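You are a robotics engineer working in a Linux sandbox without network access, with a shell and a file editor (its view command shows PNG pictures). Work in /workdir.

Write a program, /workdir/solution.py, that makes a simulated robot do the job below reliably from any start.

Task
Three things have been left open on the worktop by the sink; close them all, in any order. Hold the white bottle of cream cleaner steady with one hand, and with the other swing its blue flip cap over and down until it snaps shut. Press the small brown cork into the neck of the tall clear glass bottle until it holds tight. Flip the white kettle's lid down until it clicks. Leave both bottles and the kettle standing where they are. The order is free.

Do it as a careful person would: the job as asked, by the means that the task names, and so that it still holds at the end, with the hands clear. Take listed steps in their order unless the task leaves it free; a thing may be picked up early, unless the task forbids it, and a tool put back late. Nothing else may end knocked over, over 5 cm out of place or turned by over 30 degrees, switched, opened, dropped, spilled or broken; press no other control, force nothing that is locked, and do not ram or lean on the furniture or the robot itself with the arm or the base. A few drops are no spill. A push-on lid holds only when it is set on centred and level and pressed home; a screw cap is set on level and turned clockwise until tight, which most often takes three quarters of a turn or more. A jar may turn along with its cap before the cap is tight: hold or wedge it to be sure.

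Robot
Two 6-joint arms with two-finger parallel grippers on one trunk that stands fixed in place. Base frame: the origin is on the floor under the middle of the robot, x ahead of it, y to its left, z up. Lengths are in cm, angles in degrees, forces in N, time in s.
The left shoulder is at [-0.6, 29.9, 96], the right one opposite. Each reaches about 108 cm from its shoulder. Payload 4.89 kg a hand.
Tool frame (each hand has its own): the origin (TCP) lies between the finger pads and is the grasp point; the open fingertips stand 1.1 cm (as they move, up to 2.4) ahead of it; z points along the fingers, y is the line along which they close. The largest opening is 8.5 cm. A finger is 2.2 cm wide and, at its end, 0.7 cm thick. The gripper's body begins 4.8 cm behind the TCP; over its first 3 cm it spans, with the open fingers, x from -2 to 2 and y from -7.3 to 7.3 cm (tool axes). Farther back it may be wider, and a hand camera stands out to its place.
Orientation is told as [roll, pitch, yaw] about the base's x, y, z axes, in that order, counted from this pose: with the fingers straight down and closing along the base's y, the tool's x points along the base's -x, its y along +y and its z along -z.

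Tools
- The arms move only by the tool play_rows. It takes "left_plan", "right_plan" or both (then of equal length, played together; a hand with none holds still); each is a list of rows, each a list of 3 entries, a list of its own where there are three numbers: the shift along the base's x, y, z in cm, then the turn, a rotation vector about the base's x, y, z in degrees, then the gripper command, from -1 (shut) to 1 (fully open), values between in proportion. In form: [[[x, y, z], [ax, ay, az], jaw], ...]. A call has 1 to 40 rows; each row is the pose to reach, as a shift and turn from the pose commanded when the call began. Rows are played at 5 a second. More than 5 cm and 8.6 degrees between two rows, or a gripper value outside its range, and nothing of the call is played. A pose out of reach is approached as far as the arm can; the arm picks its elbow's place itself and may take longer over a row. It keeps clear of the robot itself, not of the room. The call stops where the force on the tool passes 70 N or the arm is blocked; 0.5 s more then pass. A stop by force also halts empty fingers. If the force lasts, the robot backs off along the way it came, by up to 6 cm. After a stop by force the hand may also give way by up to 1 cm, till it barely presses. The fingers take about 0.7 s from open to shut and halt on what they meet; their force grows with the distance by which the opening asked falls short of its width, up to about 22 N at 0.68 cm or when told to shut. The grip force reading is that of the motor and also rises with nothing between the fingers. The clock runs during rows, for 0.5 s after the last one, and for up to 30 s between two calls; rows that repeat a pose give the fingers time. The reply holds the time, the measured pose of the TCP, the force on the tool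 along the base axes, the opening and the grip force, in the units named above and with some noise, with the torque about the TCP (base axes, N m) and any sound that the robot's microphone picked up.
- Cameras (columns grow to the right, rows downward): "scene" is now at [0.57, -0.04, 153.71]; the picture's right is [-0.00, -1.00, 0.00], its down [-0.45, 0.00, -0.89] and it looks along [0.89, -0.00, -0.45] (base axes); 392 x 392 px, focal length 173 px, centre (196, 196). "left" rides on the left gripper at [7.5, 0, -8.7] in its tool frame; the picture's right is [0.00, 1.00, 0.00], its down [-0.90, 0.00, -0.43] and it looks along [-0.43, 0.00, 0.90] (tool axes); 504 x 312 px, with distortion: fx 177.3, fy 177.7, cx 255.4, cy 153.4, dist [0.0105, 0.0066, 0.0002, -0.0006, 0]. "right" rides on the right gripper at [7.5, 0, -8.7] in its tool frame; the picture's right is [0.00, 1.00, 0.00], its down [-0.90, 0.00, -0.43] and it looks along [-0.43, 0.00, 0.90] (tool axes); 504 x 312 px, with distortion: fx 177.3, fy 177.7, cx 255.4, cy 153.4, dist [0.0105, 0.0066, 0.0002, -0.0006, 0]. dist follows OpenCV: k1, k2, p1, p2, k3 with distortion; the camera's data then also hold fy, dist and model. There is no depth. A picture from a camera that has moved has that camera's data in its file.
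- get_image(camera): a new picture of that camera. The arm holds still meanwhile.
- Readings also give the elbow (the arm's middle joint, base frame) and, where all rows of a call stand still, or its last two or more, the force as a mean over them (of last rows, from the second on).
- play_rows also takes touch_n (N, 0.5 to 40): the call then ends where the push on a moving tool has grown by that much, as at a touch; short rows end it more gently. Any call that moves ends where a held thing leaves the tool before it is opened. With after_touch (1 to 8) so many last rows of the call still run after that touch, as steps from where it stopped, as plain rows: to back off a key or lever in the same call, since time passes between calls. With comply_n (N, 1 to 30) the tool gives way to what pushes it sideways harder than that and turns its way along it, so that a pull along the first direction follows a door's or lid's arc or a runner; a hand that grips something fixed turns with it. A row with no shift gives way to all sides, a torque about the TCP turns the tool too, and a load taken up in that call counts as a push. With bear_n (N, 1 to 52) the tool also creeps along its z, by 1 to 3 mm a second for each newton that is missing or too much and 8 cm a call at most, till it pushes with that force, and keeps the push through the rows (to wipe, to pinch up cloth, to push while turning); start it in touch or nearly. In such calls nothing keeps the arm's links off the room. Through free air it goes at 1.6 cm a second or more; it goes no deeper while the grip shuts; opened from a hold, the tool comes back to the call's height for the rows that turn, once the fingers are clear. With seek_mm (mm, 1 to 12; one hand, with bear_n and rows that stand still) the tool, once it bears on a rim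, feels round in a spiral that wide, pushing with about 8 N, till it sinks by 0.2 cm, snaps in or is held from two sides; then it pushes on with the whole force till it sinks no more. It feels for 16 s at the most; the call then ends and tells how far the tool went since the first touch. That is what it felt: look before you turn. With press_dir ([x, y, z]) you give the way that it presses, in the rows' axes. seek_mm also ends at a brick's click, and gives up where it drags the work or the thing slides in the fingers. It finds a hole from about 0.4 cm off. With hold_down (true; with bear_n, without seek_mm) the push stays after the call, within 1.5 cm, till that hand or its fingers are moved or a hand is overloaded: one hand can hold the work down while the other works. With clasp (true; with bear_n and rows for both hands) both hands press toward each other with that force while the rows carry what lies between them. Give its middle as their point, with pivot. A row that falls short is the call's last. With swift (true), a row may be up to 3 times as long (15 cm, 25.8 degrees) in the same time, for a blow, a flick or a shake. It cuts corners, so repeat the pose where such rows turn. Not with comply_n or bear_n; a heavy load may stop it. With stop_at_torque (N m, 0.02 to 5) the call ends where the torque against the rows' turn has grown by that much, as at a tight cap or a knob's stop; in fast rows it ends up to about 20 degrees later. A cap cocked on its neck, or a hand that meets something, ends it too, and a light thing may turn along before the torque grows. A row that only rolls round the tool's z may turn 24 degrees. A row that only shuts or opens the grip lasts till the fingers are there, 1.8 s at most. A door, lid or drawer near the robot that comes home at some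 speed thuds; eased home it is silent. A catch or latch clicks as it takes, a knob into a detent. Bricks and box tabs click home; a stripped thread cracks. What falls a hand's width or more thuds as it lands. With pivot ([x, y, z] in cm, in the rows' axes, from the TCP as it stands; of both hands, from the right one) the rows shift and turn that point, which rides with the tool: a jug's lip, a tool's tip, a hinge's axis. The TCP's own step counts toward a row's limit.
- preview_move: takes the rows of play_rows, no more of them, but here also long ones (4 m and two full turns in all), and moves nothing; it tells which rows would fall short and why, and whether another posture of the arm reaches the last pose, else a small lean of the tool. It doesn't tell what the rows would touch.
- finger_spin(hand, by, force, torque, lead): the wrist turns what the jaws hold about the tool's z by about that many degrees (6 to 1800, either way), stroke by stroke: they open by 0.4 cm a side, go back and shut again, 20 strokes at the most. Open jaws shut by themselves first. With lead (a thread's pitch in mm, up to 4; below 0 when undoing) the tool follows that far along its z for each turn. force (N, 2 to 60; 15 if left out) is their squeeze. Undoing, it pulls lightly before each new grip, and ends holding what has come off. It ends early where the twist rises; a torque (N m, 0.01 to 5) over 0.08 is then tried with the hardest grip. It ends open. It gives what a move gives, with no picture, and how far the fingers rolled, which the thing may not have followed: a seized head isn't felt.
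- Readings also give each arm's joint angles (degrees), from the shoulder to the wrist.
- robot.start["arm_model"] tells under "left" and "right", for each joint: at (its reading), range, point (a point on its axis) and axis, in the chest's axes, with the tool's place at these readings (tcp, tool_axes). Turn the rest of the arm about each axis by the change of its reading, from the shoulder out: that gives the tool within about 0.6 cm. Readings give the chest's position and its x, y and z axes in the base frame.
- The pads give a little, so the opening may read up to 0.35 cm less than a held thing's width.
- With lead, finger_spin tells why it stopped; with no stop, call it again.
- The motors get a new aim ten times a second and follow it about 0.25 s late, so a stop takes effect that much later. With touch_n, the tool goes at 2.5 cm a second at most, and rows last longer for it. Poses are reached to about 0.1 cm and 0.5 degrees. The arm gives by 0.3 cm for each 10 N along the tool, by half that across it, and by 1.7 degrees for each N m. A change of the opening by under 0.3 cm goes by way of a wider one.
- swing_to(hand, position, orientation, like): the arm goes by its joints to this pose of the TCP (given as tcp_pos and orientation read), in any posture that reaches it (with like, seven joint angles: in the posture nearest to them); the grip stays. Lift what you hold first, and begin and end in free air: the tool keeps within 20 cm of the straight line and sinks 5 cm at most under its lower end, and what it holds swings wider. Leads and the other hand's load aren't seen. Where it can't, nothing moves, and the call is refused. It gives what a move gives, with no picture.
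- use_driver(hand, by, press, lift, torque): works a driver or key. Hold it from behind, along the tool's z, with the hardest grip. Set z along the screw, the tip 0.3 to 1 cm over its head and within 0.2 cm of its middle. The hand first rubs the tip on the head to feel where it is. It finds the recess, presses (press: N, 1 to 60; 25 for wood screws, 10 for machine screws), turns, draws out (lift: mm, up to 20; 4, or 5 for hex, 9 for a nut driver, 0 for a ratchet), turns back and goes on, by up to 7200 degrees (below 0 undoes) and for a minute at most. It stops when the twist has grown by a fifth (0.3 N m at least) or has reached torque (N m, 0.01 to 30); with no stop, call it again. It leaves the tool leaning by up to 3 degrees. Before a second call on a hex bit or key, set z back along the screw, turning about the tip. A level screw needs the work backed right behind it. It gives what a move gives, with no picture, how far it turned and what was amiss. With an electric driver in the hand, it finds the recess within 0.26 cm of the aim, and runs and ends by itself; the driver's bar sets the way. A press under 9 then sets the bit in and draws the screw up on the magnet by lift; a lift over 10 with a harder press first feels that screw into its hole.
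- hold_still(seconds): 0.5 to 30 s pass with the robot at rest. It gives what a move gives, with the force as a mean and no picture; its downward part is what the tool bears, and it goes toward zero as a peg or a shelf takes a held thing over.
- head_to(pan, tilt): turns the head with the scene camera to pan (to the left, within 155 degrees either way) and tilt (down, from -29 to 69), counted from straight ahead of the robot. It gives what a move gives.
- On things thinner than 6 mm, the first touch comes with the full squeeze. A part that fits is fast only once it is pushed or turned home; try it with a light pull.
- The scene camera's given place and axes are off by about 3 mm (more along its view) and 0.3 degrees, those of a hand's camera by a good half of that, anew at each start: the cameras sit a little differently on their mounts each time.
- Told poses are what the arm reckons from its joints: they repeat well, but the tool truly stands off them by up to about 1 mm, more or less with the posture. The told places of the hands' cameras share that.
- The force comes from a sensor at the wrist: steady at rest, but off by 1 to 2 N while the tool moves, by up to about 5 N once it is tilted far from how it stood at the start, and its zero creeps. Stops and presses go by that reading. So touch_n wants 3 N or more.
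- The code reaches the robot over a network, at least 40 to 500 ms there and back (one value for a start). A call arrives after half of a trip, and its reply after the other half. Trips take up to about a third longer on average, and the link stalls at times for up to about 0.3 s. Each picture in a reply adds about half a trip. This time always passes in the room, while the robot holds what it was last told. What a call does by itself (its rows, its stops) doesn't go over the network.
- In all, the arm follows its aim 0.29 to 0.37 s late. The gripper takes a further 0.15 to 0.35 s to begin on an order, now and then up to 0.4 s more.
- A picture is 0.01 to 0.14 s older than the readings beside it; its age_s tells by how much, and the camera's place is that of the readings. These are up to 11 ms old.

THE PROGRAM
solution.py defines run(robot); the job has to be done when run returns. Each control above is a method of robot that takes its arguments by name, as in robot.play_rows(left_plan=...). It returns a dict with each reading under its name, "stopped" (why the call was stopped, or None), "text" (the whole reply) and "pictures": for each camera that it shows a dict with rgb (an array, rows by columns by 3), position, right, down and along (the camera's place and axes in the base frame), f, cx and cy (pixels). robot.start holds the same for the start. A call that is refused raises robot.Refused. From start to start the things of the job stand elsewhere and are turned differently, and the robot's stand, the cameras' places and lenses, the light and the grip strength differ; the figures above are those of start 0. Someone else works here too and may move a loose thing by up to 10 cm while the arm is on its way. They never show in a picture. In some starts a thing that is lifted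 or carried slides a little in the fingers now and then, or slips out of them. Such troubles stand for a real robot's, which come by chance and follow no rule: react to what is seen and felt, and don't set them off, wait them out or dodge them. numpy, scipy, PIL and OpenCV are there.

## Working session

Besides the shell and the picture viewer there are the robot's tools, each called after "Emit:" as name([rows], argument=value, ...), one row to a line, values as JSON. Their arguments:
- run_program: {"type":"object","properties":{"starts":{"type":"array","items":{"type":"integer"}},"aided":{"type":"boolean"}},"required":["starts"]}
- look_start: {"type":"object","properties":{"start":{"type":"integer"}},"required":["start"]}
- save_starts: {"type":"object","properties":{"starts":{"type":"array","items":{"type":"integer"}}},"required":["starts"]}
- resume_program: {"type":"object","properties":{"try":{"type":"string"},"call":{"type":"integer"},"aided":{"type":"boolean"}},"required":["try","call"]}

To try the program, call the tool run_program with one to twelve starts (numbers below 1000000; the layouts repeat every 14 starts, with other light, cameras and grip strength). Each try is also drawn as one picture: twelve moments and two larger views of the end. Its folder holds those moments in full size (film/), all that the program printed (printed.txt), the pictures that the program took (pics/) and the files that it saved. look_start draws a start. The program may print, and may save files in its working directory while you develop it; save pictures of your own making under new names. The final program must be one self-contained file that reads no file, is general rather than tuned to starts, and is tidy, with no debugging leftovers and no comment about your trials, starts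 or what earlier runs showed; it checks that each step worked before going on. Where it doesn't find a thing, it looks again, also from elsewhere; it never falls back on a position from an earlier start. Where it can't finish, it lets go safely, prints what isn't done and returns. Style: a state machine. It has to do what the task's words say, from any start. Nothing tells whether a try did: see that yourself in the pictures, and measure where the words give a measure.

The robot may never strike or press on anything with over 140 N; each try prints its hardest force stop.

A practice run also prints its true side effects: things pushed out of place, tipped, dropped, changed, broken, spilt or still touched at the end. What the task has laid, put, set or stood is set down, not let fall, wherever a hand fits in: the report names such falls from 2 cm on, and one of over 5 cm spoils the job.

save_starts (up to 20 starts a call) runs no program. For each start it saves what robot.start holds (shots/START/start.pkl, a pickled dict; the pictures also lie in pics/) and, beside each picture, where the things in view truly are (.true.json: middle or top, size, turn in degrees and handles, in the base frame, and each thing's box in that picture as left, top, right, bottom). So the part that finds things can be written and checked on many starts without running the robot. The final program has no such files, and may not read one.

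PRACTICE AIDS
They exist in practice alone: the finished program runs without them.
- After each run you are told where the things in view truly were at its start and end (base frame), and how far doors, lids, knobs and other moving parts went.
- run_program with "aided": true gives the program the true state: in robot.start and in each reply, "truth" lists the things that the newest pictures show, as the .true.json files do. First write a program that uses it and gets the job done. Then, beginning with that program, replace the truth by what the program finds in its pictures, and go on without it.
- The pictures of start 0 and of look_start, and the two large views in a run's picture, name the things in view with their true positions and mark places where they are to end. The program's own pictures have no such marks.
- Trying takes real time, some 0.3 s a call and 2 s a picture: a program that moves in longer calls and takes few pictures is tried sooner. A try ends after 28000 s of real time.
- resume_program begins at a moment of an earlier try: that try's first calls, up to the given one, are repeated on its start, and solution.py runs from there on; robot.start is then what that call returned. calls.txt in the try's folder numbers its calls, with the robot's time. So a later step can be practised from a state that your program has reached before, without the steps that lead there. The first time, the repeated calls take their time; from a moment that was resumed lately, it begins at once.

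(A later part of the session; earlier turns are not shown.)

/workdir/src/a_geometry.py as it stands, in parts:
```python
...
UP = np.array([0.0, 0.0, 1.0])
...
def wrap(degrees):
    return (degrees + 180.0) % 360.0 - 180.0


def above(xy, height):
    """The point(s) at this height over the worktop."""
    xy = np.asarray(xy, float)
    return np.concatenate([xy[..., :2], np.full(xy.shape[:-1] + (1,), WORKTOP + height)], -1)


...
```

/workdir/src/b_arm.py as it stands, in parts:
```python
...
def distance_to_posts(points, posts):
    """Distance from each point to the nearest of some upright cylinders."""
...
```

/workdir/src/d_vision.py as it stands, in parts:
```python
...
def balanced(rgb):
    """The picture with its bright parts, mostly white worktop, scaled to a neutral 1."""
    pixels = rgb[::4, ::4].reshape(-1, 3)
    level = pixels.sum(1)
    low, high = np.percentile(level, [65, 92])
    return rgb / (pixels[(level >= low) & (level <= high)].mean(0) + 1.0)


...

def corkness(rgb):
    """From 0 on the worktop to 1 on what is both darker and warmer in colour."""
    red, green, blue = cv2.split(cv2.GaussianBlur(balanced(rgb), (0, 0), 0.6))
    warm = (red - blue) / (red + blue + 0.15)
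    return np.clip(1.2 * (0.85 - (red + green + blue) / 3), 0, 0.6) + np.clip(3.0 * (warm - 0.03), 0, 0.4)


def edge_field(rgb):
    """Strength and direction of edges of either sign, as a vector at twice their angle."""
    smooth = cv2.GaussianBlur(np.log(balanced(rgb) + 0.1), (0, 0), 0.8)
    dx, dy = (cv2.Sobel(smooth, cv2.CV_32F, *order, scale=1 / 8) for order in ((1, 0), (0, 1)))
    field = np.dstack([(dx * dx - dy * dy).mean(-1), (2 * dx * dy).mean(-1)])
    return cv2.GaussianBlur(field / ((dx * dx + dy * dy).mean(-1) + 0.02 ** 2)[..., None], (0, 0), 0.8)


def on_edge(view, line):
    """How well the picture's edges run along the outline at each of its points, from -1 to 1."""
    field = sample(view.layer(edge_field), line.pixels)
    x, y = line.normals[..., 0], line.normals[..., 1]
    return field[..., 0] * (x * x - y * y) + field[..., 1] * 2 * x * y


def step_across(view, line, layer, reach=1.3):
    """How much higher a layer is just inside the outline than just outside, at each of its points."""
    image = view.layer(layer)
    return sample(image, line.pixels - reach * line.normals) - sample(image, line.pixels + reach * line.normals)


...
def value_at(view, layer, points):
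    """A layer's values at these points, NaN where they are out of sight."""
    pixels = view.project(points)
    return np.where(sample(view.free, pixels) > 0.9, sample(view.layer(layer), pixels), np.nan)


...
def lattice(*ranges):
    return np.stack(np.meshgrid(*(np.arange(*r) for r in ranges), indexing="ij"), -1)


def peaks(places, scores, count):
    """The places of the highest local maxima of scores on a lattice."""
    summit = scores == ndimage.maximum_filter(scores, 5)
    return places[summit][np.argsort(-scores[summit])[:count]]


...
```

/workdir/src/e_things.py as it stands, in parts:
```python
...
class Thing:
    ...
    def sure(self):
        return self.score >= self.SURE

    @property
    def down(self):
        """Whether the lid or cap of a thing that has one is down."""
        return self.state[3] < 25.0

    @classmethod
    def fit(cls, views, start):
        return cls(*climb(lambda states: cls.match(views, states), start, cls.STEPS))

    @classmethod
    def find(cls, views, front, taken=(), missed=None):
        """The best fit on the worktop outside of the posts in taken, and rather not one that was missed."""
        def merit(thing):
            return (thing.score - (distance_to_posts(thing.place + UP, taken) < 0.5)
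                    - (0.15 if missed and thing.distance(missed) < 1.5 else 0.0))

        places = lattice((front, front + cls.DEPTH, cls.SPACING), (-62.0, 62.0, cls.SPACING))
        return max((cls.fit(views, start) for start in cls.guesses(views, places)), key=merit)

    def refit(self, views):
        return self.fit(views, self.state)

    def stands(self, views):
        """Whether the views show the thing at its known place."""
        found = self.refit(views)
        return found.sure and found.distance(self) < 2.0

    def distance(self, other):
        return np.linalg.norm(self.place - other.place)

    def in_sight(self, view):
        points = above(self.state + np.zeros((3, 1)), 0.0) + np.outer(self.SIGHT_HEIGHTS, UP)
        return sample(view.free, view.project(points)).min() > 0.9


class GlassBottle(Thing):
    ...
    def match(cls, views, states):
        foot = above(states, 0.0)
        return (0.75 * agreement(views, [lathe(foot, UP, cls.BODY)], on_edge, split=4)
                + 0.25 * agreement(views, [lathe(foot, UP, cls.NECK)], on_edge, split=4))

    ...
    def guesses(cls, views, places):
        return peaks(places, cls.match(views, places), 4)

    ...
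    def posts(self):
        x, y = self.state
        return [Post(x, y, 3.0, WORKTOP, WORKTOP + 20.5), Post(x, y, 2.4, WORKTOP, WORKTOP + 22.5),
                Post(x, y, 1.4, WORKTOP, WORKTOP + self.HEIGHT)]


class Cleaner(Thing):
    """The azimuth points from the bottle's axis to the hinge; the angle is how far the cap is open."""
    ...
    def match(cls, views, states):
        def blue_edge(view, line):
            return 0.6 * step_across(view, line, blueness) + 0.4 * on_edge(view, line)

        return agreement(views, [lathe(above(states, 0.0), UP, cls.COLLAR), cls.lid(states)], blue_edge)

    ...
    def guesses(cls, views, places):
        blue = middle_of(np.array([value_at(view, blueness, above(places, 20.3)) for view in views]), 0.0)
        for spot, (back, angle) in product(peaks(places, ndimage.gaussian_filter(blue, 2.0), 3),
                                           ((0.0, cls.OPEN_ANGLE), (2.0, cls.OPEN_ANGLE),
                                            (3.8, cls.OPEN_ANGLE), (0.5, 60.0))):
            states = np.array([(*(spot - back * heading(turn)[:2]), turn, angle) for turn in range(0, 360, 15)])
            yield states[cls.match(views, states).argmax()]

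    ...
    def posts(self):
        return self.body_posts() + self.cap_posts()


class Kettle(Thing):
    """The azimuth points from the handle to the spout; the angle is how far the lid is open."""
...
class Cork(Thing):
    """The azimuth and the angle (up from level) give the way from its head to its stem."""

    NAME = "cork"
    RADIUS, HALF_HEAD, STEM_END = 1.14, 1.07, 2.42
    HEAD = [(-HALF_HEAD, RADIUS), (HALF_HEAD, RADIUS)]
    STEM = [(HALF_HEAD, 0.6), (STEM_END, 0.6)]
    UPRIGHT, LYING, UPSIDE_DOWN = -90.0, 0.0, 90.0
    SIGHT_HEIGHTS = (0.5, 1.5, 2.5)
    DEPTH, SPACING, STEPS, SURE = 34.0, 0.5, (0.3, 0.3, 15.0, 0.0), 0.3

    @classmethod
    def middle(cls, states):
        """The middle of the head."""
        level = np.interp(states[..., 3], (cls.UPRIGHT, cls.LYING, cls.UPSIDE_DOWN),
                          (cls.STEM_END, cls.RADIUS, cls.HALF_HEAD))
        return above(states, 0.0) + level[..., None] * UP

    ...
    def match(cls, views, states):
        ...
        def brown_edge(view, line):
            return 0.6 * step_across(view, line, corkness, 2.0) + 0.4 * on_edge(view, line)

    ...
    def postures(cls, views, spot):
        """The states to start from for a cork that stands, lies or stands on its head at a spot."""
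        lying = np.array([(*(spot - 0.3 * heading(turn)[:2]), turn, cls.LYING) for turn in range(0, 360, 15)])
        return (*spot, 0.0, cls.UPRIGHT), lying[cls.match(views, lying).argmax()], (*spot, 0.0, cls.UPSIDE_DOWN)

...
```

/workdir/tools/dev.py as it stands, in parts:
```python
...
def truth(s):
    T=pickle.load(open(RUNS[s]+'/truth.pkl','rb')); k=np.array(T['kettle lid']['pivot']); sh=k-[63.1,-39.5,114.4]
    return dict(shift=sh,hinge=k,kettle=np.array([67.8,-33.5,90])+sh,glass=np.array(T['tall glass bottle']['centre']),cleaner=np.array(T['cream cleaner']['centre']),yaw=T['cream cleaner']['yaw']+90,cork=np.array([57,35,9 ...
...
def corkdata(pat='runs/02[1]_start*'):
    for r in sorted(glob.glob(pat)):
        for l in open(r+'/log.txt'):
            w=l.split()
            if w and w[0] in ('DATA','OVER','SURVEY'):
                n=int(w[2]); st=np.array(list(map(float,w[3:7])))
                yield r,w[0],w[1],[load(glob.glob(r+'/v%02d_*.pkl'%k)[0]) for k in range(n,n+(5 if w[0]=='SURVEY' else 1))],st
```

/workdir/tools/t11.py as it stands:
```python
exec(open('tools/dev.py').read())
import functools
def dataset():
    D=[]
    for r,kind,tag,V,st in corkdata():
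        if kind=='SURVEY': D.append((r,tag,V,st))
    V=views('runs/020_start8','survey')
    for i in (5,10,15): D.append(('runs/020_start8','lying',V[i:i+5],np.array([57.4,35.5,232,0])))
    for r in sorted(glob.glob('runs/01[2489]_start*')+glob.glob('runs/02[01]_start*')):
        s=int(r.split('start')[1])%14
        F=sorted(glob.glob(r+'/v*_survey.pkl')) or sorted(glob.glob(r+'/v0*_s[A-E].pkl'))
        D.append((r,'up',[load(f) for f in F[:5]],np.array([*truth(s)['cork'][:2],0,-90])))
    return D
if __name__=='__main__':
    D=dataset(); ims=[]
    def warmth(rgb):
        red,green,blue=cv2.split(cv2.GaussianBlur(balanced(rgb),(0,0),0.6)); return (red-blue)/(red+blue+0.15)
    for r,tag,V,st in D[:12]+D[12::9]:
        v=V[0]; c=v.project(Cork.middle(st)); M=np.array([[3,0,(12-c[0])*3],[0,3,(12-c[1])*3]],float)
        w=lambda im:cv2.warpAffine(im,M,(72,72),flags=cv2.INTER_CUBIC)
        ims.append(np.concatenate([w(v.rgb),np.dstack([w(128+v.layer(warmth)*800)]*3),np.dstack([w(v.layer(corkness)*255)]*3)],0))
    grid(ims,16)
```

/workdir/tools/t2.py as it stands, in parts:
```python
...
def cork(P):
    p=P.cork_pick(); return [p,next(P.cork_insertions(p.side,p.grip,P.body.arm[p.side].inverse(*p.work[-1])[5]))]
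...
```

View /workdir/tmp/a.png

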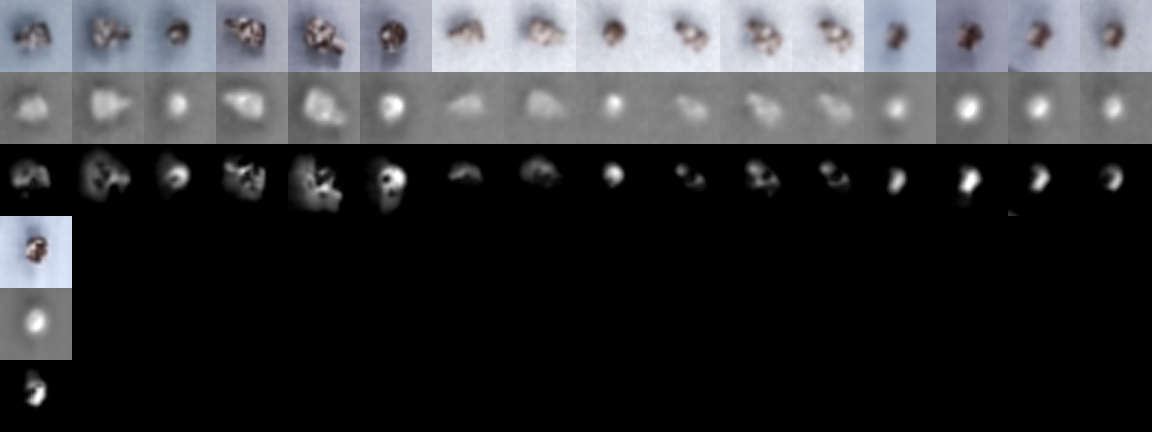

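```bash
cd /workdir && python - <<'EOF'
p='/workdir/src/d_vision.py'; s=open(p).read()
old=s[s.index('def corkness(rgb):'):s.index('def edge_field(rgb):')]
new='''def warmth(rgb):
    """About 0 on the worktop and in its shadows, up to 1 on what is brown or beige."""
    red, _, blue = cv2.split(cv2.GaussianBlur(balanced(rgb), (0, 0), 0.8))
    return np.tanh((red - blue) / (red + blue + 0.15) / 0.1)


'''
s=s.replace(old,new); open(p,'w').write(s)
p='/workdir/src/e_things.py'; s=open(p).read()
s=s.replace("return 0.6 * step_across(view, line, corkness, 2.0) + 0.4 * on_edge(view, line)","return 0.6 * np.tanh(step_across(view, line, warmth, 2.0) / 0.35) + 0.4 * on_edge(view, line)")
s=s.replace("corkness","warmth")
open(p,'w').write(s)
EOF
cat > tools/t12.py <<'EOF'
__name__='x'; exec(open('tools/t11.py').read())
np.set_printoptions(precision=1,suppress=True,linewidth=220)
for r,tag,V,st in dataset():
    s=int(r.split('start')[1])%14; T=truth(s); front=45+T['shift'][0]
    taken=Kettle([*T['kettle'][:2],52,82],1).posts()+Cleaner([*T['cleaner'][:2],T['yaw'],150],1).posts()+GlassBottle(T['glass'][:2],1).posts()
    places=lattice((front,front+Cork.DEPTH,.5),(-62.,62.,.5))
    F=[Cork.fit(V,g) for g in Cork.guesses(V,places)]; F=[f for f in F if distance_to_posts(f.place+UP,taken)>=0.5]
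    near=[f for f in F if np.linalg.norm(f.state[:2]-st[:2])<2]; far=[f for f in F if f not in near]
    b=max(near,key=lambda f:f.score) if near else None; w=max(far,key=lambda f:f.score) if far else None
    print(r[5:],tag,' '.join('%.2f'%f.score for f in near[:3]),b and (b.state[:2]-st[:2]),b and b.state[3],'az%.0f'%wrap(b.state[2]-st[2]) if b and tag=='lying' else '','| false',w and '%.2f'%w.score,w and w.state[:2]-T['shift'][:2])
EOF
python tools/t12.py
```

```text
021_start22 lying 0.51 0.67 0.58 [ 0.5 -0.6] 0.0 az-5 | false 0.29 [43.8 26.3]
021_start22 lying 0.54 0.58 0.63 [ 0.  -0.9] 90.0 az-93 | false 0.31 [ 43.7 -38.1]
021_start22 inv 0.67 0.52 0.67 [-0.4  0. ] 90.0  | false 0.30 [44.2 13.7]
021_start24 lying 0.66 0.72 0.70 [-0.2  0.2] 0.0 az0 | false 0.39 [ 43.9 -28.9]
021_start24 lying 0.58 0.65 0.62 [-0.  -0.4] 0.0 az-1 | false 0.30 [ 66.4 -14.1]
021_start24 inv 0.75 0.58 0.81 [-0.  -0.3] 90.0  | false 0.35 [ 66.8 -15.2]
021_start8 lying 0.54 0.67 0.62 [-0.3 -0.9] 0.0 az166 | false 0.43 [ 43.7 -36.7]
021_start8 lying 0.57 0.63 0.63 [-0.3 -0.2] 90.0 az-79 | false 0.36 [ 44.1 -26.3]
021_start8 inv 0.69 0.59 0.79 [-0.2  0. ] 90.0  | false 0.45 [ 43.7 -43.9]
020_start8 lying 0.53 0.63 0.60 [-0.  0.] 0.0 az-167 | false 0.39 [ 43.7 -47.1]
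020_start8 lying 0.53 0.60 0.52 [0.3 0.9] 0.0 az4 | false 0.34 [ 44.1 -38.9]
020_start8 lying 0.48 0.58 0.54 [0.3 1. ] 0.0 az4 | false 0.45 [ 43.8 -43.3]
012_start1 up 0.68 0.40 0.58 [ 0.1 -0.4] -90.0  | false 0.45 [57.2 59.9]
012_start10 up 0.80 0.51 0.72 [ 0.  -0.2] -90.0  | false 0.33 [ 66.5 -14.7]
012_start11 up 0.79 0.54 0.69 [-0.5 -0.1] -90.0  | false 0.39 [71.5 -6.4]
012_start12 up 0.83 0.60 0.77 [-0.1 -0.2] -90.0  | false 0.40 [43.8 48. ]
012_start13 up 0.84 0.55 0.71 [-0.2 -0.1] -90.0  | false 0.56 [79.8 -2.4]
012_start2 up 0.80 0.56 0.74 [-0.4 -0.4] -90.0  | false 0.50 [78.9 -1.9]
012_start3 up 0.84 0.59 0.76 [-0.  -0.3] -90.0  | false 0.30 [44.1 38.7]
012_start4 up 0.85 0.52 0.73 [-0.2  0.1] -90.0  | false 0.40 [ 43.7 -39.2]
012_start5 up 0.75 0.59 0.74 [0.1 0.2] -90.0  | false 0.35 [ 43.9 -12.3]
012_start6 up 0.85 0.59 0.75 [ 0.  -0.2] -90.0  | false 0.35 [44.  22.7]
012_start7 up  None None  | false 0.41 [ 43.8 -17.1]
012_start8 up 0.80 0.57 0.78 [-0.2  0. ] -90.0  | false 0.41 [ 43.8 -41.7]
014_start0 up 0.82 0.53 0.71 [-0.3  0.1] -90.0  | false 0.34 [ 43.9 -12.5]
014_start1 up 0.74 0.46 0.65 [ 0.1 -0.4] -90.0  | false 0.47 [76.2 59.5]
014_start6 up 0.86 0.60 0.77 [-0.  -0.2] -90.0  | false 0.33 [44.  48.1]
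014_start9 up 0.87 0.63 0.77 [-0.1  0.1] -90.0  | false 0.24 [ 71.6 -21.5]
018_start100 up 0.83 0.63 0.74 [-0.3 -0.2] -90.0  | false 0.40 [79. -2.]
018_start101 up 0.84 0.55 0.73 [-0.1 -0.4] -90.0  | false 0.38 [43.9 -2.5]
018_start102 up 0.72 0.46 0.65 [-0.1 -0.4] -90.0  | false 0.36 [44.   0.2]
018_start103 up 0.80 0.52 0.69 [ 0.2 -0.3] -90.0  | false 0.44 [ 43.9 -53.9]
019_start104 up 0.88 0.72 0.82 [-0.3 -0.4] -90.0  | false 0.30 [ 66.8 -59.3]
019_start105 up 0.82 0.56 0.74 [ 0.1 -0.3] -90.0  | false 0.41 [ 44.1 -18.7]
019_start106 up 0.87 0.60 0.80 [-0.2 -0.2] -90.0  | false 0.37 [43.9 48.7]
019_start107 up 0.82 0.54 0.73 [-0.3 -0.4] -90.0  | false 0.37 [ 72.1 -15.7]
019_start108 up 0.79 0.48 0.68 [-0.3  0. ] -90.0  | false 0.42 [75.5 60.5]
019_start109 up 0.74 0.53 0.73 [-0.1  0.1] -90.0  | false 0.35 [ 43.5 -14. ]
019_start110 up 0.83 0.57 0.79 [-0.2 -0.3] -90.0  | false 0.34 [43.8 -0.6]
019_start111 up 0.84 0.63 0.78 [-0.1 -0.4] -90.0  | false 0.34 [63.8 -5.3]
019_start112 up 0.86 0.57 0.75 [-0.2 -0.3] -90.0  | false 0.37 [ 43.3 -14.3]
019_start113 up 0.61 0.45 0.56 [-0.1  0.1] -90.0  | false 0.53 [55.  25.6]
020_start10 up 0.81 0.54 0.75 [ 0.  -0.2] -90.0  | false 0.37 [ 67.5 -14.9]
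020_start13 up 0.83 0.55 0.70 [-0.1 -0.1] -90.0  | false 0.56 [79.9 -2.5]
020_start8 up 0.81 0.58 0.79 [-0.2  0. ] -90.0  | false 0.46 [ 43.7 -43.4]
020_start9 up 0.87 0.63 0.77 [-0.2  0. ] -90.0  | false 0.43 [ 71.6 -16.7]
021_start22 up 0.71 0.54 0.76 [ 0.1 -0.1] 90.0  | false 0.27 [44.3  0.4]
021_start24 up 0.84 0.55 0.73 [ 0.  -0.1] -90.0  | false 0.34 [ 66.4 -15.3]
021_start27 up 0.83 0.60 0.75 [-0.4 -0.1] -90.0  | false 0.35 [61.9  0.8]
021_start8 up 0.81 0.58 0.79 [-0.2 -0. ] -90.0  | false 0.40 [ 43.8 -40.7]
```

```bash
cd /workdir && python - <<'EOF'
p='/workdir/src/e_things.py'; s=open(p).read()
old=s[s.index('    @classmethod\n    def postures('):s.index('    @classmethod\n    def in_fingers')]
new='''    @classmethod
    def best_near(cls, views, spot, angle):
        """The state to start from for a cork at this angle, somewhere near a spot."""
        turns = (0.0, 360.0 if angle == cls.LYING else 1.0, 20.0)
        states = lattice((-1.2, 1.3, 0.4), (-1.2, 1.3, 0.4), turns, (0, 1)).reshape(-1, 4) + [*spot, 0.0, angle]
        return states[cls.match(views, states).argmax()]

    @classmethod
    def guesses(cls, views, places):
        """Warm specks with bare worktop round them.  From afar, upside down looks like upright."""
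        ring = np.abs(np.linalg.norm(lattice((-7, 8, 1), (-7, 8, 1)), axis=-1) - 6) < 0.6
        lone = []
        for view in views:
            warm = value_at(view, warmth, above(places, 1.6))
            lone.append(ndimage.gaussian_filter(np.nan_to_num(warm), 1.0)
                        - ndimage.percentile_filter(np.nan_to_num(warm, nan=1.0), 80, footprint=ring).clip(min=0))
        for spot, angle in product(peaks(places, np.sort(lone, 0)[-3:].mean(0), 6), (cls.UPRIGHT, cls.LYING)):
            yield cls.best_near(views, spot, angle)

    def examine(self, views):
        """The cork in whichever posture fits best, from close views in two directions."""
        return max((self.fit(views, self.best_near(views, self.state[:2], angle))
                    for angle in (self.UPRIGHT, self.LYING, self.UPSIDE_DOWN)), key=lambda cork: cork.score)

    def posed_like(self, other):
        turn = abs(wrap(self.state[2] - other.state[2]))
        return self.state[3] == other.state[3] and (self.state[3] != self.LYING or turn < 15.0)

'''
s=s.replace(old,new)
s=s.replace("34.0, 0.5, (0.3, 0.3, 15.0, 0.0), 0.3","34.0, 0.5, (0.3, 0.3, 10.0, 0.0), 0.4")
open(p,'w').write(s)
EOF
cat > tools/t12.py <<'EOF'
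__name__='x'; exec(open('tools/t11.py').read())
np.set_printoptions(precision=1,suppress=True,linewidth=220)
gaps=[]
for r,tag,V,st in dataset():
    s=int(r.split('start')[1])%14; T=truth(s); front=45+T['shift'][0]
    taken=Kettle([*T['kettle'][:2],52,82],1).posts()+Cleaner([*T['cleaner'][:2],T['yaw'],150],1).posts()+GlassBottle(T['glass'][:2],1).posts()
    places=lattice((front,front+Cork.DEPTH,.5),(-62.,62.,.5)); t=time.time()
    F=[Cork.fit(V,g) for g in Cork.guesses(V,places)]; rank=[i//2 for i,f in enumerate(F) if np.linalg.norm(f.state[:2]-st[:2])<2][:1]; F=[f for f in F if distance_to_posts(f.place+UP,taken)>=0.5]
    near=[f for f in F if np.linalg.norm(f.state[:2]-st[:2])<2]; far=[f for f in F if f not in near]
    b=max(near,key=lambda f:f.score) if near else None; w=max(far,key=lambda f:f.score) if far else None
    g=(b.score if b else 0)-(w.score if w else 0); gaps.append(g)
    if tag!='up' or g<0.25 or rank!=[0] or b.state[3]!=-90: print(r[5:],tag,rank,' '.join('%.2f'%f.score for f in near[:2]),b and (b.state[:2]-st[:2]),b and b.state[3],'az%.0f'%wrap(b.state[2]-st[2]) if b and tag=='lying' else '','| false',w and '%.2f'%w.score,w and w.state[:2]-T['shift'][:2],'%.1fs'%(time.time()-t))
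print(len(gaps),np.sort(gaps)[:8]*100)
for r,kind,tag,V,st in corkdata():
    if kind=='SURVEY': continue
    c=Cork(st,1)
    if not c.in_sight(V[0]): continue
    F=[c.fit(V,c.best_near(V,st[:2],a)) for a in (-90,0,90)]
    print(r[9:],kind,tag,' '.join('%.2f'%f.score for f in F),max(F,key=lambda f:f.score).state-st)
EOF
python tools/t12.py
```

```text
021_start22 lying [0] 0.53 0.67 [ 0.5 -0.6] 0.0 az-6 | false 0.33 [43.5  4.9] 1.8s
021_start22 lying [0] 0.58 0.58 [-0.1 -0.8] 0.0 az-6 | false 0.34 [ 44.1 -23.8] 1.8s
021_start22 inv [0] 0.67 0.51 [-0.7 -0.1] -90.0  | false 0.33 [ 43.5 -33.5] 1.7s
021_start24 lying [0] 0.66 0.72 [-0.2  0.2] 0.0 az-1 | false 0.44 [ 43.9 -29.9] 1.6s
021_start24 lying [0] 0.57 0.65 [-0.  -0.4] 0.0 az-1 | false 0.32 [ 66.4 -15.2] 1.6s
021_start24 inv [0] 0.75 0.58 [-0.2 -0.4] -90.0  | false 0.39 [ 67.6 -15.4] 1.6s
021_start8 lying [0] 0.54 0.68 [-0.2 -0.2] 0.0 az-1 | false 0.43 [ 43.7 -36.7] 1.6s
021_start8 lying [0] 0.57 0.63 [-0.3 -0.3] 0.0 az-2 | false 0.36 [ 44.  -29.4] 1.8s
021_start8 inv [0] 0.69 0.59 [-0.6 -0. ] -90.0  | false 0.45 [ 43.7 -43.9] 1.8s
020_start8 lying [0] 0.53 0.66 [0.4 0.8] 0.0 az4 | false 0.44 [ 43.6 -13.7] 2.0s
020_start8 lying [0] 0.53 0.60 [0.3 0.9] 0.0 az4 | false 0.36 [ 44.1 -54.6] 1.9s
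020_start8 lying [0] 0.48 0.58 [0.3 1. ] 0.0 az4 | false 0.40 [ 43.7 -40.4] 1.7s
012_start7 up []  None None  | false 0.41 [ 43.8 -17.1] 1.6s
019_start113 up [1] 0.61 0.45 [-0.1  0.1] -90.0  | false 0.36 [43.9 48.6] 1.8s
50 [-41.1  17.3  22.5  23.7  24.1  24.7  25.1  25.2]
start22 DATA up 0.90 0.57 0.88 [ 0.5  0.  -2.5  0. ]
start22 OVER lying 0.66 0.64 0.66 [ -0.3   0.2  74.4 -90. ]
start22 DATA lying 0.53 0.67 0.52 [  0.6  -0.1 360.    0. ]
start22 DATA lying 0.63 0.71 0.58 [  0.5  -0.1 359.4   0. ]
start22 DATA lying0 0.37 0.83 0.45 [  0.4   0.4 360.6   0. ]
start22 DATA lying0 0.31 0.82 0.53 [  0.3   0.4 360.6   0. ]
start22 DATA lying0 0.38 0.83 0.48 [  0.3   0.2 362.5   0. ]
start22 OVER lying 0.65 0.61 0.63 [ -0.7  -0.7 -92.8 -90. ]
start22 DATA lying 0.45 0.69 0.46 [ 0.2 -0.5  0.4  0. ]
start22 DATA lying 0.65 0.65 0.60 [ 0.2 -0.4 -2.8  0. ]
start22 OVER inv 0.85 0.54 0.85 [ -0.5  -0.4 -92.8   0. ]
start22 DATA inv 0.63 0.54 0.67 [  0.2  -0.2 -92.8   0. ]
start22 DATA inv 0.81 0.57 0.85 [  0.2  -0.2 -92.8   0. ]
start22 DATA inv 0.54 0.49 0.57 [  0.   -0.4 -92.8   0. ]
start24 DATA up 0.85 0.55 0.80 [-0.   0.3  0.   0. ]
start24 OVER lying 0.69 0.65 0.69 [ -0.6   0.2 106.1 -90. ]
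start24 DATA lying 0.37 0.53 0.36 [ -0.3  -0.6 170.5   0. ]
start24 DATA lying 0.68 0.65 0.60 [ -0.2   0.3 106.1 -90. ]
start24 DATA lying0 0.32 0.79 0.39 [ -0.5   0.4 359.8   0. ]
start24 DATA lying0 0.33 0.83 0.54 [ -0.4   0.3 358.6   0. ]
start24 DATA lying0 0.41 0.80 0.44 [ -0.4   0.4 359.8   0. ]
start24 OVER lying 0.68 0.65 0.68 [ -0.2   0.1 -62.5  90. ]
start24 DATA lying 0.47 0.66 0.46 [  0.4   0.9 211.3   0. ]
start24 DATA lying 0.67 0.68 0.57 [ 0.1 -0.1 -0.6  0. ]
start24 OVER inv 0.79 0.65 0.80 [ -0.2  -0.3 -62.5   0. ]
start24 DATA inv 0.85 0.51 0.86 [ -0.    0.  -62.5   0. ]
start27 DATA up 0.84 0.55 0.82 [ 0.3 -0.1  0.   0. ]
start8 DATA up 0.82 0.51 0.81 [ 0.4 -0.3  0.   0. ]
start8 OVER lying 0.59 0.61 0.59 [ -0.6   0.4 370.9   0. ]
start8 DATA lying 0.35 0.39 0.36 [ -0.8   0.4 421.5   0. ]
start8 DATA lying 0.64 0.62 0.58 [  0.1  -0.   81.5 -90. ]
start8 DATA lying0 0.32 0.78 0.37 [  0.1   0.5 359.7   0. ]
start8 DATA lying0 0.29 0.80 0.53 [ -0.1   0.6 364.    0. ]
start8 DATA lying0 0.38 0.73 0.45 [ -0.2   0.3 366.5   0. ]
start8 OVER lying 0.59 0.52 0.58 [ -0.7   0.1 -78.7 -90. ]
start8 DATA lying 0.70 0.64 0.67 [  0.1  -0.2 -78.7 -90. ]
start8 OVER inv 0.87 0.53 0.87 [ -0.5   0.1 -78.7   0. ]
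start8 DATA inv 0.62 0.62 0.67 [  0.2  -0.1 -78.7   0. ]
start8 DATA inv 0.73 0.49 0.79 [  0.1  -0.1 -78.7   0. ]
```

```bash
cd /workdir && ls && cat build.sh && wc -l src/*.py && ls exp tools runs 2>/dev/null
```

```text
__pycache__
build.sh
exp
pics
runs
shots
solution.py
src
start0
tmp
tools
#!/bin/sh
# build.sh [extra files]: solution.py = src + extras (dev recorder, experiments)
cd /workdir; cat src/[a-z]_*.py "$@" > solution.py; python -m py_compile solution.py && python -m pyflakes solution.py 2>/dev/null | head
   98 src/a_geometry.py
  160 src/b_arm.py
  222 src/c_body.py
  157 src/d_vision.py
  289 src/e_things.py
  267 src/f_plans.py
  381 src/g_job.py
 1574 total
exp:
base.py
drop.py
e1.py
e2.py
e3.py
e4.py
e5.py
e6.py
e7.py
e8.py
e9.py
post.py
rec.py
x1.py

runs:
002_start1
003_start0
004_start0
005_start0
006_start0
007_start0
008_start0
009_start0
010_start0
011_start0
011_start9
012_start1
012_start10
012_start11
012_start12
012_start13
012_start2
012_start3
012_start4
012_start5
012_start6
012_start7
012_start8
013_start0
013_start1
013_start6
014_start0
014_start1
014_start6
014_start9
015_start9
016_start9
017_start9
018_start100
018_start101
018_start102
018_start103
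019_start104
019_start105
019_start106
019_start107
019_start108
019_start109
019_start110
019_start111
019_start112
019_start113
020_start10
020_start13
020_start8
020_start9
021_start22
021_start24
021_start27
021_start8

tools:
cam.py
dev.py
fitdims.py
mont.py
sum.py
summ.py
t1.py
t10.py
t11.py
t12.py
t2.py
t3.py
t4.py
t5.py
t6.py
t7.py
t8.py
t9.py
```

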